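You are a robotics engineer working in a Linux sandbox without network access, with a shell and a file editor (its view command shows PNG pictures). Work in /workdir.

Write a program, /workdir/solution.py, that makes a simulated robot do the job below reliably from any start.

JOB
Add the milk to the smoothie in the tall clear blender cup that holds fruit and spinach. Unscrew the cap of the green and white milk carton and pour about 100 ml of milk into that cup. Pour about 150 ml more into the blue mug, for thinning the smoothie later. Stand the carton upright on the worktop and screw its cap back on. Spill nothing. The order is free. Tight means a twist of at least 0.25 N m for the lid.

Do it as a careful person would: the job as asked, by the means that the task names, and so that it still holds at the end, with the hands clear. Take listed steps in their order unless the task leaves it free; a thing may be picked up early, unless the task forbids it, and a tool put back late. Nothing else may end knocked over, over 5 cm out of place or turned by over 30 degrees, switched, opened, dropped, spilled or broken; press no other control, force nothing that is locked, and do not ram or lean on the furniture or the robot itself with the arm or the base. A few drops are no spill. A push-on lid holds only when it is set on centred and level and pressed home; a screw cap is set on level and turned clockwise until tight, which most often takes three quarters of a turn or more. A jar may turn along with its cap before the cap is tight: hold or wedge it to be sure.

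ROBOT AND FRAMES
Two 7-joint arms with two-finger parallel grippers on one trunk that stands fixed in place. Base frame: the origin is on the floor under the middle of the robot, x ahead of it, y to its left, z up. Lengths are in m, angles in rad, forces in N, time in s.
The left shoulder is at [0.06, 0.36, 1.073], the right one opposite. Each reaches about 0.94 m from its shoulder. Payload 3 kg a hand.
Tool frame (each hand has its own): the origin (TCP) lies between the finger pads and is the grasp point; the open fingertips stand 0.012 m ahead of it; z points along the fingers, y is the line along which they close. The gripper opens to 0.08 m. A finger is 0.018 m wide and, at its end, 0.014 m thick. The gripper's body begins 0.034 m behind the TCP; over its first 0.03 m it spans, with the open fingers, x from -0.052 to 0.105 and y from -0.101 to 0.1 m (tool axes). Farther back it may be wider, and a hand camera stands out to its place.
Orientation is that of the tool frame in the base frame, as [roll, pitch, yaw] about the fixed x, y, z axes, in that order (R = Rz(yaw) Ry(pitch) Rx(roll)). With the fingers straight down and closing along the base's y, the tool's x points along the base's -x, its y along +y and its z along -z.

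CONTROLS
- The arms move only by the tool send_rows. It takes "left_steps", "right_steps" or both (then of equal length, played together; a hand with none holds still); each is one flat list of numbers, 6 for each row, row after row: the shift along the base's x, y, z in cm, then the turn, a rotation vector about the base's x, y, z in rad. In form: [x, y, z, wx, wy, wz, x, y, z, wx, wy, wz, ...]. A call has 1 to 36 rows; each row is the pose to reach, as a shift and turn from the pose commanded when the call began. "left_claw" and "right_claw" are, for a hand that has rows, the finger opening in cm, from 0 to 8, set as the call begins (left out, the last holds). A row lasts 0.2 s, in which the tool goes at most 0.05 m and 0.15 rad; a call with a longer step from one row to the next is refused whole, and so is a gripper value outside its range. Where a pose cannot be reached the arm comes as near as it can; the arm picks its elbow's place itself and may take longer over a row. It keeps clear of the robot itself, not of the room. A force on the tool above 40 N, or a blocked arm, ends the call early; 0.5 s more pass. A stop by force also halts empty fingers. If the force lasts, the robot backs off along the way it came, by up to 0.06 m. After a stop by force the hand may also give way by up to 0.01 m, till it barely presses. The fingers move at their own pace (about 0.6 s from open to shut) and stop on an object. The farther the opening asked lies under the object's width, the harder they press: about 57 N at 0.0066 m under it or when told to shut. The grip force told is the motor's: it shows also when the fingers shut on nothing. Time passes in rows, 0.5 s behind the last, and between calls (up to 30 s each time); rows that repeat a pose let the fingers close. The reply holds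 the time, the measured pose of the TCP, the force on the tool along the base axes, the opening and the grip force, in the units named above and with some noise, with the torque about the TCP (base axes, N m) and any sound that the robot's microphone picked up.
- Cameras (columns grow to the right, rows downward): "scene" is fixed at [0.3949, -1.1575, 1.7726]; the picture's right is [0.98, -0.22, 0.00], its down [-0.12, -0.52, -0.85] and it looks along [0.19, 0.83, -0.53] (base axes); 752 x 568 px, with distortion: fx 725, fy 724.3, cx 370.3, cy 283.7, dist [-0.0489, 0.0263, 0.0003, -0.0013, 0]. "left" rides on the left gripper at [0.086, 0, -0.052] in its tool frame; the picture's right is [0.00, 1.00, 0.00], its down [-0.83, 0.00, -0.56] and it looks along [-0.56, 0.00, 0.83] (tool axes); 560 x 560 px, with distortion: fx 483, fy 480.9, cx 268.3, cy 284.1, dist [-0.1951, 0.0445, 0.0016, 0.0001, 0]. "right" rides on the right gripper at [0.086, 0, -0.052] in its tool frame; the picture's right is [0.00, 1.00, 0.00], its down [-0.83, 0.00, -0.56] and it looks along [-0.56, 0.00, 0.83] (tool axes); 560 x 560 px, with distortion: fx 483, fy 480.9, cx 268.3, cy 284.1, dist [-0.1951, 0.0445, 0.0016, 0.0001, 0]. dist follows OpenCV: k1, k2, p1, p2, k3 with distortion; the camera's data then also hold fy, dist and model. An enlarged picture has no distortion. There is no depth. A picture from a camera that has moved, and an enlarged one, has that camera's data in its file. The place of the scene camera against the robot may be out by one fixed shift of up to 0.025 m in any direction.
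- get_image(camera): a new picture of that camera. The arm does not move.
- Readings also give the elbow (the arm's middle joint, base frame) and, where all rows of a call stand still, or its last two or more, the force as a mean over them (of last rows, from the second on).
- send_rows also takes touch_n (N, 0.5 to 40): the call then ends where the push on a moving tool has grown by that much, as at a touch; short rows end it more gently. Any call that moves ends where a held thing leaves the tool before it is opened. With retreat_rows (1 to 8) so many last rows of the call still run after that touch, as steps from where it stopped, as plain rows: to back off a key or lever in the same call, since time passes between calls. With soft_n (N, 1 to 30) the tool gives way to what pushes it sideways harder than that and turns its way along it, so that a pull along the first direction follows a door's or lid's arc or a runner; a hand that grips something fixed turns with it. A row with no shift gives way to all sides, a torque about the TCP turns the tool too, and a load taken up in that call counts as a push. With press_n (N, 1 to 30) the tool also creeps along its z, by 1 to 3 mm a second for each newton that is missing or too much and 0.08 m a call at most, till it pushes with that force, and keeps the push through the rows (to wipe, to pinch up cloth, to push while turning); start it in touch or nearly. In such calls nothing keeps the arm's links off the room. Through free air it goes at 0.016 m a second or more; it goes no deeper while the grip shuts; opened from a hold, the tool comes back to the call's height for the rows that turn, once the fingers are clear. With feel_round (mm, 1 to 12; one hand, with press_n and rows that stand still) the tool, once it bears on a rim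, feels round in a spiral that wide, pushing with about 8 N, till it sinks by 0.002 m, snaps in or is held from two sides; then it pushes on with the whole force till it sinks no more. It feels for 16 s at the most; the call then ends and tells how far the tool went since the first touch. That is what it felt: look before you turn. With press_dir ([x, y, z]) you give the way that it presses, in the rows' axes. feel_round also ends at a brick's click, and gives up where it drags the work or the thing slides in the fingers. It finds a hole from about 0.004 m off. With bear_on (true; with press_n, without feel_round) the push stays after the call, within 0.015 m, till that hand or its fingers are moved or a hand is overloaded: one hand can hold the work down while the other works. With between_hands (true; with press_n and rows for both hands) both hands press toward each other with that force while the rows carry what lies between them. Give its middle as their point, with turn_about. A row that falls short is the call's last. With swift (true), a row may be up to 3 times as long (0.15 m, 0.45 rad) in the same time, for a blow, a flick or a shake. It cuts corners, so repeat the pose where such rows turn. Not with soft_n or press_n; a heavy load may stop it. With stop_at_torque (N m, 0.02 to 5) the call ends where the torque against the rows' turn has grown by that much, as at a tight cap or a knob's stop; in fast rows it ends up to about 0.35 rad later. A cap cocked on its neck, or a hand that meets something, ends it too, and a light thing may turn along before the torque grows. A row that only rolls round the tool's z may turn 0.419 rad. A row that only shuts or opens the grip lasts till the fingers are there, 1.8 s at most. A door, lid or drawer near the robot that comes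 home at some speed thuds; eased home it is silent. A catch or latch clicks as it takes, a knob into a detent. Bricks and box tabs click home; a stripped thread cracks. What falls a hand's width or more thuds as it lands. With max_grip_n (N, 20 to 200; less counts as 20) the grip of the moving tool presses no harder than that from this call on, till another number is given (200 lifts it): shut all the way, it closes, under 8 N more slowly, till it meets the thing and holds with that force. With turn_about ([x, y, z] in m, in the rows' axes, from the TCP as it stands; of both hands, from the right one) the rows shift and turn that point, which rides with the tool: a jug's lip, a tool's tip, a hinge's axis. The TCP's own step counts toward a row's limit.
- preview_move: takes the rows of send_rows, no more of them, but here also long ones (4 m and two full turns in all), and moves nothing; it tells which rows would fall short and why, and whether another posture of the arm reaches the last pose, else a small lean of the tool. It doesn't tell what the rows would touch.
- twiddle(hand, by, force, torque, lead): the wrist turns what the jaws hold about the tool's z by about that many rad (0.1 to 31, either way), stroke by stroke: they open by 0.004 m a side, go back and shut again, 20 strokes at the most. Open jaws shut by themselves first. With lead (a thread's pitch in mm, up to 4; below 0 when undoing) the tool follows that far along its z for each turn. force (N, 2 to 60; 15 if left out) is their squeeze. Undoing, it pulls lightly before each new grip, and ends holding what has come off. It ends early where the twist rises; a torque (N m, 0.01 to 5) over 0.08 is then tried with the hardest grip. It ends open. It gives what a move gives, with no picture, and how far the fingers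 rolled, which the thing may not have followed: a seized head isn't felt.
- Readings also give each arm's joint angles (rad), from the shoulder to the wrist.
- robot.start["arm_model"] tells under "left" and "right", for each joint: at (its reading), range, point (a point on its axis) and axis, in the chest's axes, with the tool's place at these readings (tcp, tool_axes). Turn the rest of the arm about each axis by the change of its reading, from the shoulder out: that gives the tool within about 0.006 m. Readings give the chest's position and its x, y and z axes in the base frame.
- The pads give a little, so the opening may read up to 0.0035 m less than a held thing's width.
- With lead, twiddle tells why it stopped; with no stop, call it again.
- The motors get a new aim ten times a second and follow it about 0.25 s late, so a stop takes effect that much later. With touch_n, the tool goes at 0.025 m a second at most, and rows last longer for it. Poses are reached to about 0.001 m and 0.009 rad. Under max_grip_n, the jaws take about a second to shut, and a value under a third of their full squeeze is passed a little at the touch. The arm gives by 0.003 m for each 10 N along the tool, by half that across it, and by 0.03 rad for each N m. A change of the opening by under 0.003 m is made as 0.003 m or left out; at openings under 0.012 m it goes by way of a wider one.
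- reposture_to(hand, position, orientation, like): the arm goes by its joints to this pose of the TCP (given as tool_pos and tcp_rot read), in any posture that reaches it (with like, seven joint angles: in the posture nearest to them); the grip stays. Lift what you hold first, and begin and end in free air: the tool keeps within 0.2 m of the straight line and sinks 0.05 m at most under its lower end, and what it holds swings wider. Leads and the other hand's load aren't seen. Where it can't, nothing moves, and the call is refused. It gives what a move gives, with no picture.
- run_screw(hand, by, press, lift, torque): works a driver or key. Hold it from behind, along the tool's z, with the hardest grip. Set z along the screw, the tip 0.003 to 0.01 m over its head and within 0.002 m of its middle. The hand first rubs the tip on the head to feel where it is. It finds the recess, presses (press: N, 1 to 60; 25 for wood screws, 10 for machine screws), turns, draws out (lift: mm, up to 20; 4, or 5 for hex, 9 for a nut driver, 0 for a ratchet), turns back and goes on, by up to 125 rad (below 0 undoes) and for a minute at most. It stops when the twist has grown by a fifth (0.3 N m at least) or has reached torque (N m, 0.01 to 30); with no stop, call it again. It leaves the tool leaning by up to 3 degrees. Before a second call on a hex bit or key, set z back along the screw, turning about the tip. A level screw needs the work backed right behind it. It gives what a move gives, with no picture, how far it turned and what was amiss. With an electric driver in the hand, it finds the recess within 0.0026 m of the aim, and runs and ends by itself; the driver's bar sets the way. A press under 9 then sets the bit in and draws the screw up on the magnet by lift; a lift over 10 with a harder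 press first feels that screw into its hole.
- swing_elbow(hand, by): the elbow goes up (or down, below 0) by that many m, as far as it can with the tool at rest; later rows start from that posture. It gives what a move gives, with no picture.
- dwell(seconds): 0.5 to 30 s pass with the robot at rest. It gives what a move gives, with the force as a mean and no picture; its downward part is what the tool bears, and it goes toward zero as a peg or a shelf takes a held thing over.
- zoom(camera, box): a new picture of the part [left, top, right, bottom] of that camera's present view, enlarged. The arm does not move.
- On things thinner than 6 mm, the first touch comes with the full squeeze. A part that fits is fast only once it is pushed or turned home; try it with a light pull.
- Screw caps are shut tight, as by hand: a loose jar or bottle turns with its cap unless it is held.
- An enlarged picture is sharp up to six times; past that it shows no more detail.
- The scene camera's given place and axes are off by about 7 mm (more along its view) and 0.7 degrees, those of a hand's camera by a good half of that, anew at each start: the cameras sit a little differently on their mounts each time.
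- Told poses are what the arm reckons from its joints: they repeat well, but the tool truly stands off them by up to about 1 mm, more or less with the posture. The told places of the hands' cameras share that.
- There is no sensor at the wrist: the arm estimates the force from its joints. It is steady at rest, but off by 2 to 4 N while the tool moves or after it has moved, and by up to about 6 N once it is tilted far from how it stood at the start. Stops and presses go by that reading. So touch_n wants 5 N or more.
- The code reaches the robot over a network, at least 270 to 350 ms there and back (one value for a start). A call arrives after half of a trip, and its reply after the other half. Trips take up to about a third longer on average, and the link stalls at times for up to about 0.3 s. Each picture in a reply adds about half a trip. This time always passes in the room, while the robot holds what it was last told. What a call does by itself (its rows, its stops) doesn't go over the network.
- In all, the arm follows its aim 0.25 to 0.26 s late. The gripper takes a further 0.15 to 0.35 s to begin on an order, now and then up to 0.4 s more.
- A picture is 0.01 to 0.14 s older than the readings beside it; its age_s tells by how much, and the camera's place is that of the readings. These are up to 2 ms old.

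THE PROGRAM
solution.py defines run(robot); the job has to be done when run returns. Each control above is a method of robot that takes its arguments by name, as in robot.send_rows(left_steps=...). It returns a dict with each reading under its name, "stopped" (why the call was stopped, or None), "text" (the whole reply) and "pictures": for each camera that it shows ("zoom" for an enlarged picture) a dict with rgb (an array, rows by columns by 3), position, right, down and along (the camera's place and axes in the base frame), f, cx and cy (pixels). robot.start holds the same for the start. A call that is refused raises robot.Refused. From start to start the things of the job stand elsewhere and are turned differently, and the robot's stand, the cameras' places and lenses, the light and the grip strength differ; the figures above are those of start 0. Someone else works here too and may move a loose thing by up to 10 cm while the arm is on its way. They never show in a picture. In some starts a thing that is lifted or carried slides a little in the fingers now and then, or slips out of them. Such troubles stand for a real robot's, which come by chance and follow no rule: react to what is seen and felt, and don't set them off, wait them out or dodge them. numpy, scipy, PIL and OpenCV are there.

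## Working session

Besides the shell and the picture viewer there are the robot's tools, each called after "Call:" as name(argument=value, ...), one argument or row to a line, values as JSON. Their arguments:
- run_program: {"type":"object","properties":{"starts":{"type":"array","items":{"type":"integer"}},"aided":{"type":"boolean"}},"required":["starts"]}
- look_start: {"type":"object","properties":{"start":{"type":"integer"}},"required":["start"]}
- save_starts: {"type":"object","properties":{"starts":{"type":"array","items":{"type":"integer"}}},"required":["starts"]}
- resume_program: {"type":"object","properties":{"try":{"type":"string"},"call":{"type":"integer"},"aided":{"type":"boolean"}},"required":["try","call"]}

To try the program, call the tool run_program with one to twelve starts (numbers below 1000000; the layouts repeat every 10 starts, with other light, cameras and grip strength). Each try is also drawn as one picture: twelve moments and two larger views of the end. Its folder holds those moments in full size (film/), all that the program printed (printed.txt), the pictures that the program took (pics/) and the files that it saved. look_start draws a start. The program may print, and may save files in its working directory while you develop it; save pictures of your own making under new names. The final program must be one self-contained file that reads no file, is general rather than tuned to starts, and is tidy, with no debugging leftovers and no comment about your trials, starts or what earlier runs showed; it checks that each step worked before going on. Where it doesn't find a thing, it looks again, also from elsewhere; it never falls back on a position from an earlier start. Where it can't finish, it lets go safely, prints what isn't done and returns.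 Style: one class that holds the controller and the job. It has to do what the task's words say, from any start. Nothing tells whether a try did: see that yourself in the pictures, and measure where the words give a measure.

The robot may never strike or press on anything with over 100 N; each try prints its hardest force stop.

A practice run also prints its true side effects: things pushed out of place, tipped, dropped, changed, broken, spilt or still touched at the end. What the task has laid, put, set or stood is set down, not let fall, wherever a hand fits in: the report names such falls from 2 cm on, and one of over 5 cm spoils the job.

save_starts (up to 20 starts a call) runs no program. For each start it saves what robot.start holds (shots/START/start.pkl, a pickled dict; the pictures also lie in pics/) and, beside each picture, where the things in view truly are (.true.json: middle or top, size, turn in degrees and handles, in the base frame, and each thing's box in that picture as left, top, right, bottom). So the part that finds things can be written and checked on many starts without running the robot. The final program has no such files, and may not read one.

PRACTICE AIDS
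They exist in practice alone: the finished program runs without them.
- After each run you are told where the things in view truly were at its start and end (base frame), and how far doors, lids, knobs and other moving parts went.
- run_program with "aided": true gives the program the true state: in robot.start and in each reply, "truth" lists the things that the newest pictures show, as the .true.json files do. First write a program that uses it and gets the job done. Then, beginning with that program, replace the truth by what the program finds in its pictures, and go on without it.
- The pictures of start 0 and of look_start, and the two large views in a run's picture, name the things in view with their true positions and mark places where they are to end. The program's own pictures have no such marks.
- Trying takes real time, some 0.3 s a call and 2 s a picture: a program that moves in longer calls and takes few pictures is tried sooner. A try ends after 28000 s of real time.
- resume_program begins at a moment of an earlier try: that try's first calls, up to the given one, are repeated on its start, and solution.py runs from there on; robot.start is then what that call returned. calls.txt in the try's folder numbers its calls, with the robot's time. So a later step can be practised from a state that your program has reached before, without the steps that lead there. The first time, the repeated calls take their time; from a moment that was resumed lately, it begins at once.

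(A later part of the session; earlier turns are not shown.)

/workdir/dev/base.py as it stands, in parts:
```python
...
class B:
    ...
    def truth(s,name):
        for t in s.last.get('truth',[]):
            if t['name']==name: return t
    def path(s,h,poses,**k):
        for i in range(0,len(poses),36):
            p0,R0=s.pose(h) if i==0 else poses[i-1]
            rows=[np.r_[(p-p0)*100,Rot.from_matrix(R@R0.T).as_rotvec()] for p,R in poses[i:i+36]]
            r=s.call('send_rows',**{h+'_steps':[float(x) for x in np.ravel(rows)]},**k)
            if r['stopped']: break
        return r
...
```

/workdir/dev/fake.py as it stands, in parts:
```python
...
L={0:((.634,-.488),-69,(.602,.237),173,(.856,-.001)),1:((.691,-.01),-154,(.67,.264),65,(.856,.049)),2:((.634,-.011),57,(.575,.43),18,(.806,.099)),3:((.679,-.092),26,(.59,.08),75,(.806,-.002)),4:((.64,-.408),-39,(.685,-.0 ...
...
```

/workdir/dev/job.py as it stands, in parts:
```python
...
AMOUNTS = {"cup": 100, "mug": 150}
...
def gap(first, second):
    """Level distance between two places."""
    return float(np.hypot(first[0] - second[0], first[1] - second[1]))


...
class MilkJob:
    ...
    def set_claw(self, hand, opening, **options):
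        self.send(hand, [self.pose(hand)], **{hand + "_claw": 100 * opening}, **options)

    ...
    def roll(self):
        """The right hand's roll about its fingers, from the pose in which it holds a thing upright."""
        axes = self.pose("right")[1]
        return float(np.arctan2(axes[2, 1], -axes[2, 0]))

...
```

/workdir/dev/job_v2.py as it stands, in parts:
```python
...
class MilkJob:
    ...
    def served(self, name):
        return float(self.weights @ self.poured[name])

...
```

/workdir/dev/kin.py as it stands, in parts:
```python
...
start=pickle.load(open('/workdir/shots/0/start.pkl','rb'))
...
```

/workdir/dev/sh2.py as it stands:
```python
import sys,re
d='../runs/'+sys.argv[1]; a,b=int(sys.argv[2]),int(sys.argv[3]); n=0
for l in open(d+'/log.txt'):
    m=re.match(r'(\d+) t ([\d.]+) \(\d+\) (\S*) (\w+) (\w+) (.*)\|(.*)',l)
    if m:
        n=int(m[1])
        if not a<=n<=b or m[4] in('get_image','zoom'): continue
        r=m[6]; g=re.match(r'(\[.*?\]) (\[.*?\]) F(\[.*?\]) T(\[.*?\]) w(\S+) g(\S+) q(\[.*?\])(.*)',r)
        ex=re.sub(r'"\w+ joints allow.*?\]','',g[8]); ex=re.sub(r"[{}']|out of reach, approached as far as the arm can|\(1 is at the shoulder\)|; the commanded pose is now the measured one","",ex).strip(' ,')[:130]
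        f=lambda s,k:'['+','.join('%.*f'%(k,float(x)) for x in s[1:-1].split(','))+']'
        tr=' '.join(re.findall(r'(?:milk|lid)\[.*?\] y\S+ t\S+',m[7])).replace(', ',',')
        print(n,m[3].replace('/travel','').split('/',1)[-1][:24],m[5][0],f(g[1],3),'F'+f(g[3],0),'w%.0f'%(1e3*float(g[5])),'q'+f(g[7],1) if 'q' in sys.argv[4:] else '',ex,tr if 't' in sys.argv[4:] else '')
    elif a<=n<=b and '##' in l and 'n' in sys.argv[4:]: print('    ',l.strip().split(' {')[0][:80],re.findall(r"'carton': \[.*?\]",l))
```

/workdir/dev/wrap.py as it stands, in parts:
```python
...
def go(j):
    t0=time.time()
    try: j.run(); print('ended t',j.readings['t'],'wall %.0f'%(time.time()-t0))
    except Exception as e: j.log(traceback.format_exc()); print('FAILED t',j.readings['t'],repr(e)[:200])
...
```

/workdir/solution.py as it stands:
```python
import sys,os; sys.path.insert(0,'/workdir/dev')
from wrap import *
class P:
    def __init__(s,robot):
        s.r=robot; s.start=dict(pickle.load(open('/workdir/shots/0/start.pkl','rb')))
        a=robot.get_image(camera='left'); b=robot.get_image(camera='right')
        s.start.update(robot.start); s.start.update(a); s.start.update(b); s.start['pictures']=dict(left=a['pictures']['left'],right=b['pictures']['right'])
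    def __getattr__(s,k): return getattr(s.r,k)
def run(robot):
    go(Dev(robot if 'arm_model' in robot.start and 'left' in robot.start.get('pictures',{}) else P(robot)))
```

```bash
cd /workdir/dev; grep -E "^(15|18|20|21|59|65|79|81|114|116|118|120|130|181) t" ../runs/021_start114/log.txt | sed -E 's/q\[[^]]*\]//; s/tall.*//; s/lid\[[^]]*\] y\S+ t\S+//' | cut -c1-420;  grep -E "/tip send_rows" ../runs/021_start114/log.txt | sed -E 's/.* t ([0-9.]+) \(([0-9]+)\).*right (\[[^]]*\]).* (w\S+ g\S+) .*(milk\[[^]]*\] y\S+ t\S+).*/\1 \2 \3 \4 \5/' | head -16;  awk '{print $4}' ../runs/021_start114/log.txt | grep '^(' | tr -d '()' | sort -n | tail -5
```

```text
15 t 28.7 (4) carry_by_top/grip_carton/set_claw send_rows right [0.6394, -0.4077, 1.1073] [3.14, 0.0, 2.454] F[1.3, -0.7, 1.4] T[0.14, 0.02, 0.01] w0.0665 g31.1  {"right joints allow a turn about the tool's z of": [1.396, -4.189]} | milk[0.64, -0.408, 1.016] y-39.0 t0  mug[0.685, -0.02, 0.947] y5.0 t0 
18 t 31.7 (5) take_carton/carry_by_top/lift send_rows right [0.6388, -0.4079, 1.1283] [3.142, -0.002, 2.454] F[0.3, -1.3, -6.5] T[0.03, -0.02, -0.03] w0.0665 g30.9  {"right joints allow a turn about the tool's z of": [1.396, -4.189]} | milk[0.639, -0.408, 1.038] y-39.0 t0  mug[0.685, -0.02, 0.947] y5.0 t0 
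20 t 35.3 (6) take_carton/carry_by_top/carry send_rows right [0.633, -0.3674, 1.1308] [3.129, 0.0, 2.55] F[-2.1, -0.1, 1.9] T[0.04, -0.33, 0.07] w0.0676 g0.1  {'stopped': "stopped in row 5 (right hand): the force on the tool changed by as much as was asked; the commanded pose now lies on the row's line, as far along as the tool got", "right joints allow a turn about the tool's z of": [1.396, -4.189], 'stopped in row 
21 t 37.7 (4) carry/sits_fast/holds_carton dwell right [0.6329, -0.3676, 1.1335] [3.133, 0.0, 2.557] F[0.2, 1.4, 7.7] T[-0.03, 0.02, 0.06] w0.0262 g30.8   | milk[0.633, -0.366, 1.017] y-34.0 t1  mug[0.685, -0.02, 0.947] y5.0 t0 
59 t 121.2 (4) close_from_side/grip_carton/set_claw send_rows right [0.5834, -0.095, 1.0251] [0.784, 1.567, 2.351] F[1.2, -1.6, -0.9] T[-0.05, 0.06, 0.11] w0.0673 g31.1  {"right joints allow a turn about the tool's z of": [4.538, -1.047]} | milk[0.583, -0.09, 1.017] y0.0 t0  mug[0.685, -0.02, 0.947] y5.0 t0 
65 t 160.9 (101) go/open_carton/unscrew twiddle left [0.5838, -0.0893, 1.1478] [-3.129, -0.009, -2.096] F[-0.8, -0.1, 0.0] T[0.1, -0.17, -0.08] w0.0262 g35.4  {'stopped': 'it has come off its thread and is still held', 'fingers rolled': -7.33, 'strokes': 3} | milk[0.583, -0.09, 1.017] y0.0 t0  mug[0.685, -0.02, 0.947] y5.0 t0 
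79 t 186.7 (10) go/serve/lift send_rows right [0.5831, -0.0948, 1.0971] [0.808, 1.567, 2.377] F[-0.9, -2.2, -9.2] T[0.14, -0.02, -0.14] w0.0669 g31.1  {"right joints allow a turn about the tool's z of": [4.363, -1.222]} | milk[0.583, -0.09, 1.089] y0.0 t0  mug[0.685, -0.02, 0.947] y5.0 t0 
81 t 199.1 (41) go/serve/carry send_rows right [0.8074, 0.0236, 1.1044] [1.573, 0.731, -3.124] F[-0.9, -2.0, -7.9] T[-0.05, -0.23, 0.16] w0.0673 g31.5  {"right joints allow a turn about the tool's z of": [3.142, -2.443]} | milk[0.801, 0.028, 1.099] y1.0 t48  mug[0.685, -0.02, 0.947] y5.0 t0 
114 t 234.2 (66) go/serve/lift send_rows right [0.8082, 0.0243, 1.1047] [1.572, 0.728, -3.126] F[-1.8, -2.0, -8.4] T[0.12, -0.32, -0.21] w0.0673 g31.0  {"right joints allow a turn about the tool's z of": [3.142, -2.443]} | milk[0.802, 0.029, 1.099] y1.0 t48  mug[0.685, -0.02, 0.947] y5.0 t0 
116 t 242.7 (45) serve/stand_carton/carry send_rows right [0.6621, -0.0531, 1.1351] [1.567, 1.274, -3.138] F[-2.0, -1.7, -8.3] T[0.14, -0.16, 0.0] w0.0669 g30.2  {'stopped': "stopped in row 12 (right hand): the force on the tool changed by as much as was asked; the commanded pose now lies on the row's line, as far along as the tool got", "right joints allow a turn about the tool's z of": [3.84, -1.745], 'stopped in r
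118 t 250.3 (28) serve/stand_carton/carry send_rows right [0.5835, -0.0952, 1.0468] [0.431, 1.571, 1.99] F[-1.4, -2.5, -7.7] T[0.04, 0.02, 0.02] w0.0669 g30.2  {"right joints allow a turn about the tool's z of": [4.363, -1.047]} | milk[0.584, -0.09, 1.033] y-1.0 t2  mug[0.685, -0.02, 0.947] y5.0 t0 
120 t 254.1 (11) serve/stand_carton/lower_carton send_rows right [0.5837, -0.0958, 1.0306] [0.351, 1.569, 1.911] F[-1.2, -1.8, -5.0] T[-0.03, 0.05, 0.06] w0.0669 g30.4  {'stopped': "stopped in row 11 (right hand): the force on the tool changed by as much as was asked; the commanded pose now lies on the row's line, as far along as the tool got", "right joints allow a turn about the tool's z of": [4.538, -1.047], 'stop
130 t 274.0 (5) close_from_side/grip_carton/set_claw send_rows right [0.583, -0.0989, 1.0249] [1.394, 1.567, 2.964] F[-0.3, -1.8, -1.3] T[-0.05, -0.07, -0.03] w0.0673 g30.7  {"right joints allow a turn about the tool's z of": [4.538, -1.047]} | milk[0.583, -0.094, 1.017] y0.0 t0  mug[0.685, -0.02, 0.947] y5.0 t0 
181 t 396.2 (91) go/screw_on twiddle left [0.5845, -0.095, 1.1379] [-3.131, -0.009, -2.798] F[-1.8, 0.1, 1.5] T[-0.05, -0.23, 0.14] w0.041 g0.1  {'stopped': 'the twist at the wrist rose to the torque asked for', 'fingers rolled': 4.695, 'strokes': 5} | milk[0.583, -0.094, 1.017] y0.0 t1  mug[0.685, -0.02, 0.947] y5.0 t0 
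207.4 23 [0.7884, 0.0386, 1.0704] w0.0673 g31.6 milk[0.78, 0.044, 1.068] y1.0 t74
209.6 38 [0.7856, 0.0423, 1.0682] w0.0673 g31.3 milk[0.777, 0.047, 1.066] y1.0 t77
211.4 33 [0.7863, 0.0425, 1.0706] w0.0673 g31.1 milk[0.778, 0.047, 1.069] y0.0 t79
213.1 19 [0.7857, 0.0426, 1.0739] w0.0673 g31.7 milk[0.777, 0.047, 1.073] y0.0 t80
214.8 23 [0.7853, 0.0419, 1.0762] w0.0673 g31.3 milk[0.777, 0.047, 1.075] y2.0 t81
216.5 26 [0.7856, 0.0428, 1.0793] w0.0673 g31.4 milk[0.777, 0.047, 1.078] y1.0 t82
218.4 74 [0.7852, 0.0416, 1.0808] w0.0673 g31.4 milk[0.777, 0.046, 1.08] y0.0 t83
220.1 64 [0.7856, 0.0431, 1.083] w0.0673 g30.9 milk[0.777, 0.048, 1.082] y2.0 t83
221.8 55 [0.7851, 0.042, 1.0839] w0.0673 g31.2 milk[0.777, 0.047, 1.083] y-2.0 t84
223.5 55 [0.7851, 0.0433, 1.0857] w0.0673 g31.4 milk[0.777, 0.048, 1.085] y1.0 t84
225.1 68 [0.7854, 0.0421, 1.0862] w0.0673 g30.8 milk[0.777, 0.047, 1.086] y2.0 t85
226.8 69 [0.7855, 0.042, 1.0881] w0.0673 g30.8 milk[0.777, 0.047, 1.088] y4.0 t85
228.5 75 [0.7849, 0.0423, 1.0888] w0.0673 g31.5 milk[0.776, 0.047, 1.088] y-4.0 t86
230.9 131 [0.787, 0.0391, 1.0695] w0.0673 g31.2 milk[0.779, 0.044, 1.067] y2.0 t75
298.8 62 [0.5459, -0.0106, 1.0341] w0.0673 g31.2 milk[0.539, -0.005, 1.033] y-16.0 t86
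300.5 41 [0.5466, -0.0098, 1.0325] w0.0673 g30.9 milk[0.539, -0.004, 1.032] y-7.0 t86
75
79
91
101
131
```

```bash
cd /workdir/dev; cat > stub_022.py <<'E'
import sys,os; sys.path.insert(0,'/workdir/dev')
from wrap import *
from fake import L
FAULT={0:('out','cup',0.15),1:('out','cup',0.5),2:('out','cup',0.95),3:('out','mug',0.6),4:('back','mug',0.5),5:('out','mug',0.95),6:('pour','cup',30),7:('pour','mug',40),8:('pour','cup',-1),9:('back','cup',0.3)}
class D(Dev):
    done=False; name=None; back=False
    def slip(s):
        s.done=True; a=s.truth['milk carton']; s.set_claw('right',0.0705); s.set_claw('right',0); b=s.truth['milk carton']
        print('slip at roll %.0f'%np.degrees(s.roll()),a['centre'],a['tilt'],'->',b['centre'],b['tilt'],'w',s.readings['right_width'])
    def serve(s,name):
        s.name=name
        if s.done or FAULT[s.l][1]!=name: s.served[name]=AMOUNTS[name]; return
        super().serve(name)
    def stand_carton(s,way):
        s.back=True; super().stand_carton(way); s.back=False; print('stood',s.truth['milk carton']['centre'],s.truth['milk carton']['tilt'],'t',s.readings['t'])
    def glide(s,hand,*w,**k):
        ph,_,f=FAULT[s.l]
        if not s.done and s.name and hand=='right' and k.get('touch_n')==6 and ph==('back' if s.back else 'out'):
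            super().glide(hand,*w[:max(1,int(f*len(w)))],**k); s.slip(); return False
        return super().glide(hand,*w,**k)
    def meter(s,name,path):
        if FAULT[s.l][0]=='pour': return super().meter(name,path)
        s.served[name]=AMOUNTS[name]
    def tip(s,name,path,rolls):
        r=super().tip(name,path,rolls)
        if not s.done and s.served[name]>FAULT[s.l][2]: s.slip()
        return r
def run(robot):
    T={t['name']:t for t in robot.start['truth']}
    j=D(robot); j.l=min(L,key=lambda k:gap(L[k][0],T['milk carton']['centre'])); print(FAULT[j.l])
    go(j)
E
cp stub_022.py ../solution.py
```

```text
(no output)
```

Call:
run_program(
  starts=[110,71,72,73,74,85,76,77,58,79],
  aided=true,
)

```text
start 110: the program ran to its end; ended at 267 s after 103 calls; force stops 0; side effects: none; picture: runs/022_start110/film.png
truly, at the start (base frame, m): milk carton middle [0.634, -0.488, 1.016], turned -69.0 degrees; tall blender cup middle [0.856, -0.001, 0.969], turned -75.0 degrees; mug middle [0.602, 0.237, 0.947], turned 173.0 degrees; worktop top [0.86, -0.14, 0.9], turned -90.0 degrees; lid middle [0.634, -0.488, 1.131], turned -69.0 degrees; spinach leaf middle [0.859, -0.005, 1.008], turned 46.0 degrees; spinach leaf middle [0.855, 0.016, 0.995], turned 1.0 degrees; spinach leaf middle [0.874, -0.016, 1.005], turned -7.0 degrees; spinach leaf middle [0.879, -0.003, 1.005], turned 87.0 degrees; spinach leaf middle [0.884, 0.007, 0.995], turned 117.0 degrees
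truly, at the end (base frame, m): milk carton middle [0.567, 0.001, 1.016], turned -1.0 degrees; tall blender cup middle [0.856, -0.001, 0.969], turned -75.0 degrees; mug middle [0.602, 0.237, 0.947], turned 173.0 degrees; worktop top [0.86, -0.14, 0.9], turned -90.0 degrees; lid middle [0.567, 0.001, 1.131], turned 90.0 degrees
truly, parts that move: pulse key slides from 0 (shut) to 4 (open) mm: -0 at the start, -0 to -0 on the way, -0 at the end; honey lid turns from 0 (shut) to 165 (open) degrees: 123.2 at the start, 123.2 to 123.2 on the way, 123.2 at the end; speed dial turns from 0 (shut) to 110 (open) degrees: 0 at the start, 0 to 0 on the way, 0 at the end; drive coupling turns from 0 (shut) to 360 (open) degrees: -0 at the start, -0 to -0 on the way, -0 at the end; safety collar slides from 0 (shut) to 2 (open) mm: -0 at the start, -0 to -0 on the way, -0 at the end; kitchen scale tare button slides from 0 (shut) to 2 (open) mm: -0 at the start, -0 to -0 on the way, -0 at the end
('out', 'cup', 0.15)
slip at roll 3 [0.578, 0.0, 1.041] 3 -> [0.577, 0.0, 1.017] 3 w 0.0669
stood [0.567, 0.0, 1.016] 0 t 192.5
Done: about 100 ml of 100 ml of milk went into the cup.
Done: about 150 ml of 150 ml of milk went into the mug.
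The carton is closed.
ended t 267.3 wall 860

start 71: the program ran to its end; ended at 343 s after 138 calls; force stops 0; side effects: none; picture: runs/022_start71/film.png
truly, at the start (base frame, m): milk carton middle [0.691, -0.01, 1.016], turned -154.0 degrees; tall blender cup middle [0.856, 0.049, 0.969], turned -75.0 degrees; mug middle [0.67, 0.264, 0.947], turned 65.0 degrees; worktop top [0.86, -0.09, 0.9], turned -90.0 degrees; lid middle [0.691, -0.01, 1.131], turned -154.0 degrees
truly, at the end (base frame, m): milk carton middle [0.571, -0.001, 1.016], turned -180.0 degrees; tall blender cup middle [0.856, 0.049, 0.969], turned -75.0 degrees; mug middle [0.67, 0.264, 0.947], turned 65.0 degrees; worktop top [0.86, -0.09, 0.9], turned -90.0 degrees; lid middle [0.571, -0.001, 1.131], turned -91.0 degrees
truly, parts that move: pulse key slides from 0 (shut) to 4 (open) mm: -0 at the start, -0 to -0 on the way, -0 at the end; speed dial turns from 0 (shut) to 110 (open) degrees: 0 at the start, 0 to 0 on the way, 0 at the end; safety collar slides from 0 (shut) to 2 (open) mm: -0 at the start, -0 to -0 on the way, -0 at the end; honey lid turns from 0 (shut) to 165 (open) degrees: 123.2 at the start, 123.2 to 123.2 on the way, 123.2 at the end; kitchen scale tare button slides from 0 (shut) to 2 (open) mm: -0 at the start, -0 to -0 on the way, -0 at the end
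('out', 'cup', 0.5)
slip at roll 22 [0.654, 0.02, 1.041] 22 -> [0.647, 0.022, 1.019] 18 w 0.0681
stood [0.572, -0.001, 1.017] 0 t 227.5
stood [0.572, -0.001, 1.016] 0 t 267.1
Done: about 100 ml of 100 ml of milk went into the cup.
Done: about 150 ml of 150 ml of milk went into the mug.
The carton is closed.
ended t 342.7 wall 1062

start 72: the program ran to its end; ended at 226 s after 104 calls; force stops 0; side effects: milk carton tipped; spilled 236 ml or g; spinach leaf was pushed out of place; spinach leaf was pushed out of place; spinach leaf was pushed out of place; spinach leaf was pushed out of place; picture: runs/022_start72/film.png
truly, at the start (base frame, m): milk carton middle [0.634, -0.011, 1.016], turned 57.0 degrees; tall blender cup middle [0.806, 0.099, 0.969], turned -75.0 degrees; mug middle [0.575, 0.43, 0.947], turned 18.0 degrees; worktop top [0.81, -0.04, 0.9], turned -90.0 degrees; lid middle [0.634, -0.011, 1.131], turned 57.0 degrees
truly, at the end (base frame, m): milk carton middle [0.754, 0.068, 0.934], turned 173.0 degrees; tall blender cup middle [0.904, 0.134, 0.945], turned -71.0 degrees; mug middle [0.575, 0.43, 0.947], turned 18.0 degrees; worktop top [0.81, -0.04, 0.9], turned -90.0 degrees
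truly, parts that move: pulse key slides from 0 (shut) to 4 (open) mm: -0 at the start, -0 to -0 on the way, -0 at the end; speed dial turns from 0 (shut) to 110 (open) degrees: 0 at the start, 0 to 0 on the way, 0 at the end; honey lid turns from 0 (shut) to 165 (open) degrees: 123.2 at the start, 123 to 123.2 on the way, 123 at the end; kitchen scale tare button slides from 0 (shut) to 2 (open) mm: -0 at the start, -0 to -0 on the way, -0 at the end; safety collar slides from 0 (shut) to 2 (open) mm: -0 at the start, -0 to -0 on the way, -0 at the end; drive coupling turns from 0 (shut) to 360 (open) degrees: -0 at the start, -0 to -0 on the way, -0 at the end; top drawer slides from 0 (shut) to 615 (open) mm: 0 at the start, 0 to 0 on the way, 0 at the end
('out', 'cup', 0.95)
slip at roll 47 [0.699, 0.096, 1.077] 48 -> [0.676, 0.098, 1.038] 34 w 0.0722
Stopped: not found: the carton.
Stopped: not found: the carton.
Not done: about 0 ml of 100 ml of milk went into the cup.
Done: about 150 ml of 150 ml of milk went into the mug.
Not done: the carton's cap is not screwed on.
ended t 226.2 wall 1547

start 73: the program ran to its end; ended at 345 s after 135 calls; force stops 0; side effects: none; picture: runs/022_start73/film.png
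truly, at the start (base frame, m): milk carton middle [0.679, -0.092, 1.016], turned 26.0 degrees; tall blender cup middle [0.806, -0.001, 0.969], turned -75.0 degrees; mug middle [0.59, 0.08, 0.947], turned 75.0 degrees; worktop top [0.81, -0.14, 0.9], turned -90.0 degrees; lid middle [0.679, -0.092, 1.131], turned 26.0 degrees
truly, at the end (base frame, m): milk carton middle [0.561, -0.08, 1.016], turned 0.0 degrees; tall blender cup middle [0.806, -0.001, 0.969], turned -75.0 degrees; mug middle [0.59, 0.08, 0.947], turned 75.0 degrees; worktop top [0.81, -0.14, 0.9], turned -90.0 degrees; lid middle [0.561, -0.08, 1.131], turned 89.0 degrees
('out', 'mug', 0.6)
slip at roll 29 [0.503, 0.001, 1.035] 29 -> [0.497, 0.003, 1.017] 23 w 0.069
stood [0.56, -0.079, 1.016] 0 t 232.0
stood [0.561, -0.079, 1.017] 0 t 268.5
Done: about 100 ml of 100 ml of milk went into the cup.
Done: about 150 ml of 150 ml of milk went into the mug.
The carton is closed.
ended t 344.6 wall 1060

start 74: the program ran to its end; ended at 230 s after 110 calls; force stops 0; side effects: milk carton tipped; spilled 465 ml or g; mug was pushed out of place; something was spilt; picture: runs/022_start74/film.png
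truly, at the start (base frame, m): milk carton middle [0.64, -0.408, 1.016], turned -39.0 degrees; tall blender cup middle [0.906, 0.048, 0.969], turned -75.0 degrees; mug middle [0.685, -0.02, 0.947], turned 5.0 degrees; worktop top [0.91, -0.09, 0.9], turned -90.0 degrees; lid middle [0.64, -0.408, 1.131], turned -39.0 degrees
truly, at the end (base frame, m): milk carton middle [0.646, -0.078, 0.934], turned 173.0 degrees; tall blender cup middle [0.906, 0.048, 0.969], turned -75.0 degrees; mug middle [0.731, 0.005, 0.947], turned 20.0 degrees; worktop top [0.91, -0.09, 0.9], turned -90.0 degrees
truly, parts that move: honey lid turns from 0 (shut) to 165 (open) degrees: 123.2 at the start, 123.2 to 123.2 on the way, 123.2 at the end; pulse key slides from 0 (shut) to 4 (open) mm: -0 at the start, -0 to -0 on the way, -0 at the end; speed dial turns from 0 (shut) to 110 (open) degrees: 0 at the start, 0 to 0 on the way, 0 at the end; safety collar slides from 0 (shut) to 2 (open) mm: -0 at the start, -0 to -0 on the way, -0 at the end; top drawer slides from 0 (shut) to 615 (open) mm: 0 at the start, 0 to 0 on the way, 0 at the end; kitchen scale tare button slides from 0 (shut) to 2 (open) mm: -0 at the start, -0 to -0 on the way, -0 at the end; second drawer slides from 0 (shut) to 615 (open) mm: 0 at the start, 0 to 0 on the way, 0 at the end
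('back', 'mug', 0.5)
slip at roll 25 [0.574, -0.052, 1.062] 26 -> [0.566, -0.053, 1.026] 15 w 0.0711
Stopped: not found: the carton.
Stopped: not found: the carton.
Done: about 100 ml of 100 ml of milk went into the cup.
Done: about 150 ml of 150 ml of milk went into the mug.
Not done: the carton's cap is not screwed on.
ended t 230.1 wall 1998

start 85: the program ran to its end; ended at 265 s after 120 calls; force stops 0; side effects: milk carton tipped; spilled 237 ml or g; something was spilt; picture: runs/022_start85/film.png
truly, at the start (base frame, m): milk carton middle [0.56, -0.295, 1.016], turned -170.0 degrees; tall blender cup middle [0.856, 0.049, 0.969], turned -75.0 degrees; mug middle [0.566, 0.334, 0.947], turned 157.0 degrees; worktop top [0.86, -0.09, 0.9], turned -90.0 degrees; lid middle [0.56, -0.295, 1.131], turned -170.0 degrees; spinach leaf middle [0.844, 0.054, 1.0], turned -81.0 degrees; spinach leaf middle [0.856, 0.074, 1.0], turned 31.0 degrees; spinach leaf middle [0.859, 0.045, 1.008], turned 46.0 degrees; spinach leaf middle [0.855, 0.066, 0.995], turned 1.0 degrees; spinach leaf middle [0.843, 0.047, 0.987], turned 86.0 degrees; spinach leaf middle [0.859, 0.03, 1.006], turned -41.0 degrees; spinach leaf middle [0.871, 0.053, 0.994], turned -117.0 degrees; spinach leaf middle [0.874, 0.034, 1.005], turned -7.0 degrees; spinach leaf middle [0.879, 0.047, 1.005], turned 87.0 degrees; spinach leaf middle [0.884, 0.057, 0.995], turned 117.0 degrees
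truly, at the end (base frame, m): milk carton middle [0.053, 0.341, 0.034], turned 11.0 degrees; tall blender cup middle [0.856, 0.049, 0.969], turned -75.0 degrees; mug middle [0.599, 0.413, 0.947], turned 158.0 degrees; worktop top [0.86, -0.09, 0.9], turned -90.0 degrees
truly, parts that move: top drawer slides from 0 (shut) to 615 (open) mm: 0 at the start, 0 to 0 on the way, 0 at the end
('out', 'mug', 0.95)
stood [0.57, -0.001, 1.017] 0 t 156.8
slip at roll 47 [0.471, 0.322, 1.021] 48 -> [0.445, 0.325, 0.977] 33 w 0.0733
Stopped: not found: the carton.
Stopped: not found: the carton.
Done: about 100 ml of 100 ml of milk went into the cup.
Not done: about 0 ml of 150 ml of milk went into the mug.
Not done: the carton's cap is not screwed on.
ended t 265.0 wall 1820

start 76: the program ran to its end; ended at 507 s after 182 calls; force stops 0; side effects: milk carton tipped; spilled 397 ml or g; something was spilt; picture: runs/022_start76/film.png
truly, at the start (base frame, m): milk carton middle [0.522, -0.236, 1.016], turned -101.0 degrees; tall blender cup middle [0.856, 0.099, 0.969], turned -75.0 degrees; mug middle [0.611, 0.283, 0.947], turned 27.0 degrees; worktop top [0.86, -0.04, 0.9], turned -90.0 degrees; lid middle [0.522, -0.236, 1.131], turned -101.0 degrees
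truly, at the end (base frame, m): milk carton middle [0.666, 0.013, 0.934], turned -30.0 degrees; tall blender cup middle [0.856, 0.099, 0.969], turned -74.0 degrees; mug middle [0.611, 0.283, 0.947], turned 27.0 degrees; worktop top [0.86, -0.04, 0.9], turned -90.0 degrees
truly, parts that move: honey lid turns from 0 (shut) to 165 (open) degrees: 123.2 at the start, 123.2 to 123.2 on the way, 123.2 at the end; pulse key slides from 0 (shut) to 4 (open) mm: -0 at the start, -0 to -0 on the way, -0 at the end; speed dial turns from 0 (shut) to 110 (open) degrees: 0 at the start, 0 to 0 on the way, 0 at the end; safety collar slides from 0 (shut) to 2 (open) mm: -0 at the start, -0 to -0 on the way, -0 at the end; kitchen scale tare button slides from 0 (shut) to 2 (open) mm: -0 at the start, -0 to -0 on the way, -0 at the end
('pour', 'cup', 30)
slip at roll 78 [0.729, 0.119, 1.068] 78 -> [0.72, 0.119, 1.059] 62 w 0.0748
Stopped: the carton could not be taken.
Stopped: the carton could not be taken.
Not done: about 67 ml of 100 ml of milk went into the cup.
Done: about 150 ml of 150 ml of milk went into the mug.
Not done: the carton's cap is not screwed on.
ended t 506.4 wall 3304

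start 77: the program ran to its end; ended at 264 s after 127 calls; force stops 0; side effects: milk carton tipped; spilled 220 ml or g; something was spilt; picture: runs/022_start77/film.png
truly, at the start (base frame, m): milk carton middle [0.73, -0.347, 1.016], turned 21.0 degrees; tall blender cup middle [0.906, -0.001, 0.969], turned -75.0 degrees; mug middle [0.63, 0.272, 0.947], turned -59.0 degrees; worktop top [0.91, -0.14, 0.9], turned -90.0 degrees; lid middle [0.73, -0.347, 1.131], turned 21.0 degrees
truly, at the end (base frame, m): milk carton middle [0.141, 0.308, 0.034], turned -98.0 degrees; tall blender cup middle [0.906, -0.001, 0.969], turned -75.0 degrees; mug middle [0.63, 0.272, 0.947], turned -59.0 degrees; worktop top [0.91, -0.14, 0.9], turned -90.0 degrees
truly, parts that move: kitchen scale tare button slides from 0 (shut) to 2 (open) mm: -0 at the start, -0 to -0 on the way, -0 at the end; top drawer slides from 0 (shut) to 615 (open) mm: 0 at the start, 0 to 0 on the way, 0 at the end
('pour', 'mug', 40)
slip at roll 84 [0.493, 0.305, 1.032] 84 -> [0.487, 0.306, 1.029] 74 w 0.0714
Stopped: not found: the carton.
Stopped: not found: the carton.
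Done: about 100 ml of 100 ml of milk went into the cup.
Not done: about 70 ml of 150 ml of milk went into the mug.
Not done: the carton's cap is not screwed on.
ended t 264.2 wall 1969

start 58: the program ran to its end; ended at 405 s after 162 calls; force stops 0; side effects: none; picture: runs/022_start58/film.png
truly, at the start (base frame, m): milk carton middle [0.739, -0.186, 1.016], turned 37.0 degrees; tall blender cup middle [0.856, 0.048, 0.969], turned -75.0 degrees; mug middle [0.54, 0.308, 0.947], turned -58.0 degrees; worktop top [0.86, -0.09, 0.9], turned -90.0 degrees; lid middle [0.739, -0.186, 1.131], turned 37.0 degrees; spinach leaf middle [0.809, -0.37, 0.931], turned -75.0 degrees; spinach leaf middle [0.819, -0.35, 0.927], turned -127.0 degrees; spinach leaf middle [0.809, -0.364, 0.918], turned -97.0 degrees; spinach bowl middle [0.835, -0.37, 0.934], turned -90.0 degrees
truly, at the end (base frame, m): milk carton middle [0.566, 0.0, 1.016], turned 0.0 degrees; tall blender cup middle [0.856, 0.048, 0.969], turned -75.0 degrees; mug middle [0.54, 0.308, 0.947], turned -58.0 degrees; worktop top [0.86, -0.09, 0.9], turned -90.0 degrees; lid middle [0.566, 0.0, 1.131], turned 90.0 degrees
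truly, parts that move: speed dial turns from 0 (shut) to 110 (open) degrees: 0 at the start, 0 to 0 on the way, 0 at the end; pulse key slides from 0 (shut) to 4 (open) mm: -0 at the start, -0 to -0 on the way, -0 at the end; safety collar slides from 0 (shut) to 2 (open) mm: -0 at the start, -0 to -0 on the way, -0 at the end; honey lid turns from 0 (shut) to 165 (open) degrees: 123.2 at the start, 123.2 to 123.2 on the way, 123.2 at the end; kitchen scale tare button slides from 0 (shut) to 2 (open) mm: -0 at the start, -0 to -0 on the way, -0 at the end
('pour', 'cup', -1)
slip at roll 74 [0.732, 0.063, 1.065] 75 -> [0.718, 0.065, 1.051] 57 w 0.0754
stood [0.566, 0.0, 1.017] 0 t 243.2
stood [0.566, 0.0, 1.017] 0 t 310.8
Done: about 101 ml of 100 ml of milk went into the cup.
Done: about 150 ml of 150 ml of milk went into the mug.
The carton is closed.
ended t 404.4 wall 2039

start 79: the program ran to its end; ended at 230 s after 108 calls; force stops 0; side effects: milk carton tipped; spilled 466 ml or g; avocado piece was pushed out of place; spinach leaf was pushed out of place; mango chunk was pushed out of place; spinach leaf was pushed out of place; picture: runs/022_start79/film.png
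truly, at the start (base frame, m): milk carton middle [0.635, -0.213, 1.016], turned 84.0 degrees; tall blender cup middle [0.856, 0.049, 0.969], turned -75.0 degrees; mug middle [0.627, 0.307, 0.947], turned 65.0 degrees; worktop top [0.86, -0.09, 0.9], turned -90.0 degrees; lid middle [0.635, -0.213, 1.131], turned 84.0 degrees
truly, at the end (base frame, m): milk carton middle [0.793, 0.0, 0.934], turned -26.0 degrees; tall blender cup middle [0.947, 0.068, 0.947], turned -52.0 degrees; mug middle [0.627, 0.307, 0.947], turned 65.0 degrees; worktop top [0.86, -0.09, 0.9], turned -90.0 degrees
truly, parts that move: pulse key slides from 0 (shut) to 4 (open) mm: -0 at the start, -0 to -0 on the way, -0 at the end; kitchen scale tare button slides from 0 (shut) to 2 (open) mm: -0 at the start, -0 to -0 on the way, -0 at the end; speed dial turns from 0 (shut) to 110 (open) degrees: 0 at the start, 0 to 0 on the way, 0 at the end; honey lid turns from 0 (shut) to 165 (open) degrees: 124.3 at the start, 124.2 to 124.3 on the way, 124.2 at the end; safety collar slides from 0 (shut) to 2 (open) mm: -0 at the start, -0 to -0 on the way, -0 at the end; drive coupling turns from 0 (shut) to 360 (open) degrees: -0 at the start, -0 to -0 on the way, -0 at the end; top drawer slides from 0 (shut) to 615 (open) mm: 0 at the start, 0 to 0 on the way, 0 at the end
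('back', 'cup', 0.3)
slip at roll 35 [0.7, 0.032, 1.066] 35 -> [0.687, 0.033, 1.018] 18 w 0.0751
Stopped: not found: the carton.
Stopped: not found: the carton.
Done: about 100 ml of 100 ml of milk went into the cup.
Done: about 150 ml of 150 ml of milk went into the mug.
Not done: the carton's cap is not screwed on.
ended t 230.3 wall 1834
```

```bash
cd /workdir/dev; python3 sh2.py 022_start85 44 75 t n | grep -vE "go_to_lookout|sight_carton" | cut -c1-200 | sed -e 's/stopped: .*force on the tool changed.*milk/FORCE milk/' -e 's/lid\[.*//'; grep -h "grip_carton/set_claw" ../runs/022_start*/log.txt | sed -E 's/.* (w[0-9.]+) (g[0-9.]+).*/\1 \2/' | sort | tr '\n' ';'; echo; grep -c "carry send_rows.*changed by as much" ../runs/022_start*/log.txt; grep -h "twiddle" ../runs/022_start*/log.txt | sed -E "s/.*'stopped': ([^|]*)\|.*(milk\[[^]]*\] y\S+ t\S+).*/\1 \2/" | cut -c1-170
```

```text
44 unscrew l [0.569,-0.000,1.178] F[1,-0,-2] w26   milk[0.569,0.0,1.016] y-180.0 t0 
45 move_watcher l [0.574,0.001,1.196] F[0,0,-2] w26   milk[0.569,0.0,1.016] y-180.0 t0 
     ## glance['left'] -> 0.0003195479129237738 ["'carton': [0.5698, 0.0019]"]
     ## held_cap[] -> [-0.003  0.002  0.004 -0.02 ] ["'carton': [0.5698, 0.0019]"]
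     ## choose_pour['mug'] -> 1.4311699866353502 ["'carton': [0.5698, 0.0019]"]
49 move_watcher l [0.598,0.450,1.226] F[-0,-0,-0] w26   milk[0.569,0.0,1.017] y-180.0 t0 
     ## measure_vessel['mug'] -> 0.009190669175536398 ["'carton': [0.5698, 0.0019]"]
     ## drift['mug'] -> 0.009190669175536398 ["'carton': [0.5698, 0.0019]"]
52 serve/lift r [0.569,-0.003,1.047] F[-1,1,-8] w67   milk[0.569,-0.001,1.018] y180.0 t0 
54 stand_carton/lower_carto r [0.569,-0.004,1.046] F[-0,1,-5] w67  stopped: "stopped in row 5 (right hand): the force on the tool changed by as much as was asked; the commanded pose now lies on the mi
     ## lower_carton[] -> 0.02090000000000014 ["'carton': [0.5698, 0.0019]"]
55 move_watcher l [0.574,0.001,1.195] F[1,1,-1] w26   milk[0.569,-0.001,1.017] y180.0 t0 
     ## glance['left'] -> 0.0014367075012311713 ["'carton': [0.5696, 0.0005]"]
57 release_carton/set_claw r [0.569,-0.003,1.045] F[-1,0,-0] w80   milk[0.569,-0.001,1.016] y180.0 t0 
58 release_carton r [0.569,-0.089,1.044] F[-0,0,-1] w80   milk[0.569,-0.001,1.016] y180.0 t0 
59 move_watcher l [0.574,0.001,1.196] F[1,2,-1] w26   milk[0.569,-0.001,1.016] y180.0 t0 
     ## glance['left'] -> 0.0003291783976191347 ["'carton': [0.5693, 0.0003]"]
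61 close_from_side r [0.568,-0.060,1.025] F[-1,0,-1] w80   milk[0.569,-0.001,1.016] y180.0 t0 
     ## glance['left'] -> 5.131807304265713e-05 ["'carton': [0.5693, 0.0002]"]
63 hold_from_side/close_fro r [0.570,-0.005,1.024] F[-1,0,-0] w80   milk[0.569,-0.001,1.016] y180.0 t0 
64 grip_carton/set_claw r [0.570,-0.005,1.025] F[-3,-2,-0] w67   milk[0.57,-0.001,1.017] y180.0 t0 
     ## glance['left'] -> 0.0012321563206040178 ["'carton': [0.5706, 0.0004]"]
     ## choose_pour['mug'] -> 1.4311699866353502 ["'carton': [0.5706, 0.0004]"]
67 move_watcher l [0.589,0.450,1.226] F[0,-2,-1] w26   milk[0.57,-0.001,1.017] y180.0 t0 
     ## measure_vessel['mug'] -> 0.00016861298652344424 ["'carton': [0.5706, 0.0004]"]
     ## drift['mug'] -> 0.00016861298652344424 ["'carton': [0.5706, 0.0004]"]
70 serve/lift r [0.570,-0.004,1.047] F[-0,0,-8] w67   milk[0.57,-0.001,1.039] y180.0 t0 
72 serve/carry r [0.476,0.318,1.026] F[-0,-0,-7] w67   milk[0.471,0.322,1.021] y172.0 t48 
73 slip/set_claw r [0.476,0.318,1.026] F[-1,-1,-7] w73   milk[0.445,0.325,0.977] y172.0 t33 
74 slip/set_claw r [0.476,0.318,1.026] F[-1,-1,-7] w73   milk[0.445,0.325,0.977] y172.0 t33 
w0.0661 g32.7;w0.0662 g31.7;w0.0662 g32.7;w0.0662 g34.8;w0.0663 g30.3;w0.0663 g30.5;w0.0663 g32.8;w0.0663 g33.1;w0.0663 g33.4;w0.0663 g33.9;w0.0663 g34.1;w0.0663 g34.2;w0.0664 g30.7;w0.0669 g33.2;w0.0669 g33.6;w0.0669 g33.7;w0.0669 g33.9;w0.067 g31.3;w0.067 g33.0;w0.067 g33.5;w0.067 g33.7;w0.067 g33.7;w0.067 g36.5;w0.0671 g30.3;w0.0671 g30.8;w0.0671 g31.2;w0.0671 g33.0;w0.0671 g33.6;
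../runs/022_start110/log.txt:4
../runs/022_start58/log.txt:0
../runs/022_start71/log.txt:0
../runs/022_start72/log.txt:0
../runs/022_start73/log.txt:0
../runs/022_start74/log.txt:1
../runs/022_start76/log.txt:0
../runs/022_start77/log.txt:0
../runs/022_start79/log.txt:0
../runs/022_start85/log.txt:0
'it has come off its thread and is still held', 'fingers rolled': -7.33, 'strokes': 3}  milk[0.565, 0.0, 1.016] y0.0 t0
'the twist at the wrist rose to the torque asked for', 'fingers rolled': 4.503, 'strokes': 4}  milk[0.567, 0.001, 1.017] y-1.0 t0
'it has come off its thread and is still held', 'fingers rolled': -7.33, 'strokes': 3}  milk[0.575, 0.001, 1.016] y0.0 t0
'the twist at the wrist rose to the torque asked for', 'fingers rolled': 4.433, 'strokes': 5}  milk[0.566, 0.001, 1.017] y0.0 t0
'it has come off its thread and is still held', 'fingers rolled': -7.33, 'strokes': 3}  milk[0.571, -0.001, 1.017] y179.0 t0
'the twist at the wrist rose to the torque asked for', 'fingers rolled': 4.52, 'strokes': 4}  milk[0.571, -0.001, 1.016] y-180.0 t0
'it has come off its thread and is still held', 'fingers rolled': -7.33, 'strokes': 3}  milk[0.573, -0.001, 1.016] y0.0 t0
'it has come off its thread and is still held', 'fingers rolled': -7.33, 'strokes': 3}  milk[0.542, -0.081, 1.016] y0.0 t0
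'the twist at the wrist rose to the torque asked for', 'fingers rolled': 4.782, 'strokes': 4}  milk[0.561, -0.079, 1.017] y0.0 t0
'it has come off its thread and is still held', 'fingers rolled': -7.33, 'strokes': 3}  milk[0.592, -0.079, 1.017] y0.0 t0
'it has come off its thread and is still held', 'fingers rolled': -7.33, 'strokes': 3}  milk[0.567, 0.0, 1.016] y0.0 t0
'it has come off its thread and is still held', 'fingers rolled': -7.505, 'strokes': 3}  milk[0.61, 0.0, 1.016] y0.0 t0
'it has come off its thread and is still held', 'fingers rolled': -7.33, 'strokes': 3}  milk[0.569, -0.001, 1.016] y180.0 t0
'it has come off its thread and is still held', 'fingers rolled': -7.33, 'strokes': 3}  milk[0.569, 0.0, 1.016] y-180.0 t0
```

```bash
cd /workdir/dev; for r in 110 74 73; do python3 sh2.py 022_start$r 1 135 t | grep -E "carry |lift|lower|slip|release" | grep -v "^[0-9]* carry_by_top " | cut -c1-300 | sed -e 's/stopped: "stopped in row \([0-9]*\).*force on the tool changed.*milk/FORCE \1 milk/' -e 's/lid\[.*//'; echo; done
```

```text
18 carry_by_top/lift r [0.633,-0.488,1.129] F[-1,1,-9] w66   milk[0.633,-0.488,1.038] y-69.0 t0 
20 carry_by_top/carry r [0.566,-0.002,1.130] F[-1,0,-9] w66  FORCE 31 milk[0.566,-0.002,1.035] y0.0 t0 
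22 carry_by_top/carry r [0.565,-0.000,1.129] F[-0,1,-9] w66   milk[0.565,0.0,1.035] y0.0 t0 
24 carry_by_top/lower_carto r [0.565,0.000,1.111] F[-1,1,-5] w66  FORCE 13 milk[0.566,0.0,1.017] y0.0 t0 
55 serve/lift r [0.565,-0.006,1.047] F[-5,-3,-10] w67   milk[0.565,0.0,1.039] y0.0 t0 
57 serve/carry r [0.578,-0.006,1.049] F[-6,-3,-12] w67   milk[0.578,0.0,1.041] y-1.0 t3 
58 slip/set_claw r [0.578,-0.006,1.050] F[-6,-1,-2] w70   milk[0.576,0.0,1.017] y-1.0 t3 
59 slip/set_claw r [0.578,-0.006,1.049] F[-5,-1,-4] w67   milk[0.577,0.0,1.017] y-1.0 t3 
61 serve/carry r [0.607,-0.007,1.051] F[-4,-4,-11] w67  FORCE 5 milk[0.602,0.0,1.02] y-2.0 t11 
63 serve/carry r [0.754,-0.012,1.085] F[-4,-2,-11] w67   milk[0.732,-0.003,1.064] y-8.0 t48 
66 serve/lift r [0.755,-0.012,1.083] F[-3,-2,-10] w67   milk[0.733,-0.003,1.061] y-8.0 t48 
68 stand_carton/carry r [0.568,-0.005,1.049] F[-5,-2,-8] w67  FORCE 18 milk[0.568,0.001,1.017] y0.0 t0 
70 stand_carton/carry r [0.566,-0.006,1.049] F[-3,-2,-4] w67  FORCE 1 milk[0.567,0.001,1.017] y0.0 t0 
72 stand_carton/carry r [0.567,-0.005,1.048] F[-3,-2,0] w67   milk[0.567,0.001,1.017] y0.0 t0 
74 stand_carton/lower_carto r [0.567,-0.005,1.048] F[-3,-2,-6] w67  FORCE 4 milk[0.567,0.0,1.016] y0.0 t0 
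77 release_carton/set_claw r [0.566,-0.006,1.049] F[-3,-1,-3] w80   milk[0.567,0.0,1.016] y-1.0 t0 
78 release_carton r [0.565,-0.090,1.048] F[-4,-2,-4] w80   milk[0.567,0.0,1.016] y-1.0 t0 
97 release_carton/set_claw r [0.567,-0.006,1.025] F[-4,-2,-3] w80   milk[0.567,0.001,1.016] y-1.0 t0 
98 release_carton r [0.565,-0.091,1.025] F[-4,-3,-2] w80   milk[0.567,0.001,1.016] y-1.0 t0 

18 carry_by_top/lift r [0.640,-0.408,1.129] F[-0,0,-9] w66   milk[0.64,-0.408,1.038] y-39.0 t0 
20 carry_by_top/carry r [0.637,-0.383,1.131] F[-2,1,-8] w66  FORCE 3 milk[0.636,-0.383,1.036] y-36.0 t0 
22 carry_by_top/carry r [0.591,-0.080,1.129] F[-1,-0,-8] w66   milk[0.591,-0.08,1.027] y0.0 t0 
24 carry_by_top/lower_carto r [0.591,-0.080,1.118] F[-0,0,-7] w66  FORCE 9 milk[0.59,-0.08,1.017] y0.0 t0 
54 serve/lift r [0.591,-0.084,1.130] F[2,0,-9] w67   milk[0.591,-0.079,1.122] y0.0 t0 
56 serve/carry r [0.564,-0.034,1.027] F[0,-0,-9] w67   milk[0.56,-0.027,1.022] y-8.0 t48 
60 serve/lift r [0.564,-0.034,1.027] F[-0,-0,-8] w67   milk[0.56,-0.028,1.022] y-8.0 t48 
62 stand_carton/carry r [0.577,-0.058,1.069] F[1,1,-9] w67   milk[0.574,-0.052,1.062] y-4.0 t26 
63 slip/set_claw r [0.577,-0.057,1.068] F[2,0,-3] w72   milk[0.566,-0.053,1.026] y-4.0 t15 
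64 slip/set_claw r [0.577,-0.057,1.068] F[2,0,-3] w71   milk[0.566,-0.053,1.026] y-4.0 t15 
66 release_carton/set_claw r [0.577,-0.057,1.070] F[2,-0,1] w80   milk[0.567,-0.052,1.019] y-4.0 t16 
67 release_carton r [0.570,-0.142,1.067] F[1,1,0] w80   milk[0.646,-0.078,0.934] y116.0 t90 

18 carry_by_top/lift r [0.679,-0.092,1.128] F[1,-0,-12] w66   milk[0.679,-0.092,1.038] y26.0 t0 
20 carry_by_top/carry r [0.542,-0.080,1.129] F[0,-0,-8] w66   milk[0.542,-0.08,1.039] y0.0 t0 
22 carry_by_top/lower_carto r [0.542,-0.080,1.107] F[0,0,-1] w66   milk[0.542,-0.08,1.017] y0.0 t0 
52 serve/lift r [0.542,-0.085,1.046] F[1,-2,-9] w67   milk[0.542,-0.08,1.038] y0.0 t0 
54 serve/carry r [0.507,-0.004,1.042] F[1,-1,-10] w67   milk[0.503,0.001,1.035] y-5.0 t29 
55 slip/set_claw r [0.507,-0.004,1.042] F[1,0,-2] w71   milk[0.497,0.003,1.017] y-6.0 t23 
56 slip/set_claw r [0.506,-0.004,1.042] F[-0,0,-3] w69   milk[0.497,0.003,1.017] y-5.0 t23 
58 stand_carton/lift r [0.507,-0.003,1.064] F[0,0,-10] w69   milk[0.497,0.004,1.039] y-5.0 t23 
60 stand_carton/carry r [0.542,-0.085,1.069] F[3,-1,-10] w69   milk[0.545,-0.079,1.042] y0.0 t5 
62 stand_carton/lower_carto r [0.542,-0.085,1.046] F[2,-0,-7] w69  FORCE 14 milk[0.545,-0.079,1.018] y0.0 t5 
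65 release_carton/set_claw r [0.542,-0.085,1.047] F[2,-0,-2] w80   milk[0.549,-0.081,1.018] y-1.0 t3 
66 release_carton r [0.542,-0.170,1.045] F[1,1,-2] w80   milk[0.554,-0.096,1.016] y-30.0 t0 
86 carry_by_top/lift r [0.555,-0.096,1.129] F[1,1,-8] w66   milk[0.555,-0.096,1.039] y-30.0 t0 
88 carry_by_top/carry r [0.561,-0.080,1.129] F[-1,0,-6] w66   milk[0.561,-0.08,1.039] y0.0 t0 
90 carry_by_top/lower_carto r [0.561,-0.080,1.107] F[1,1,-3] w66  FORCE 13 milk[0.561,-0.08,1.017] y0.0 t0 
106 serve/lift r [0.560,-0.085,1.046] F[-0,-0,-9] w67   milk[0.561,-0.08,1.037] y0.0 t0 
108 serve/carry r [0.482,0.050,1.026] F[2,-3,-9] w67   milk[0.476,0.056,1.02] y-8.0 t48 
112 serve/lift r [0.482,0.050,1.026] F[2,-3,-9] w67   milk[0.476,0.056,1.02] y-8.0 t48 
114 stand_carton/carry r [0.560,-0.085,1.047] F[0,-1,-9] w67   milk[0.561,-0.079,1.038] y0.0 t0 
116 stand_carton/lower_carto r [0.561,-0.084,1.025] F[1,0,-6] w67  FORCE 13 milk[0.561,-0.079,1.016] y0.0 t0 
129 release_carton/set_claw r [0.560,-0.085,1.026] F[1,-1,-1] w80   milk[0.561,-0.08,1.016] y0.0 t0 
130 release_carton r [0.560,-0.170,1.026] F[1,-1,-2] w80   milk[0.561,-0.08,1.016] y0.0 t0 
```

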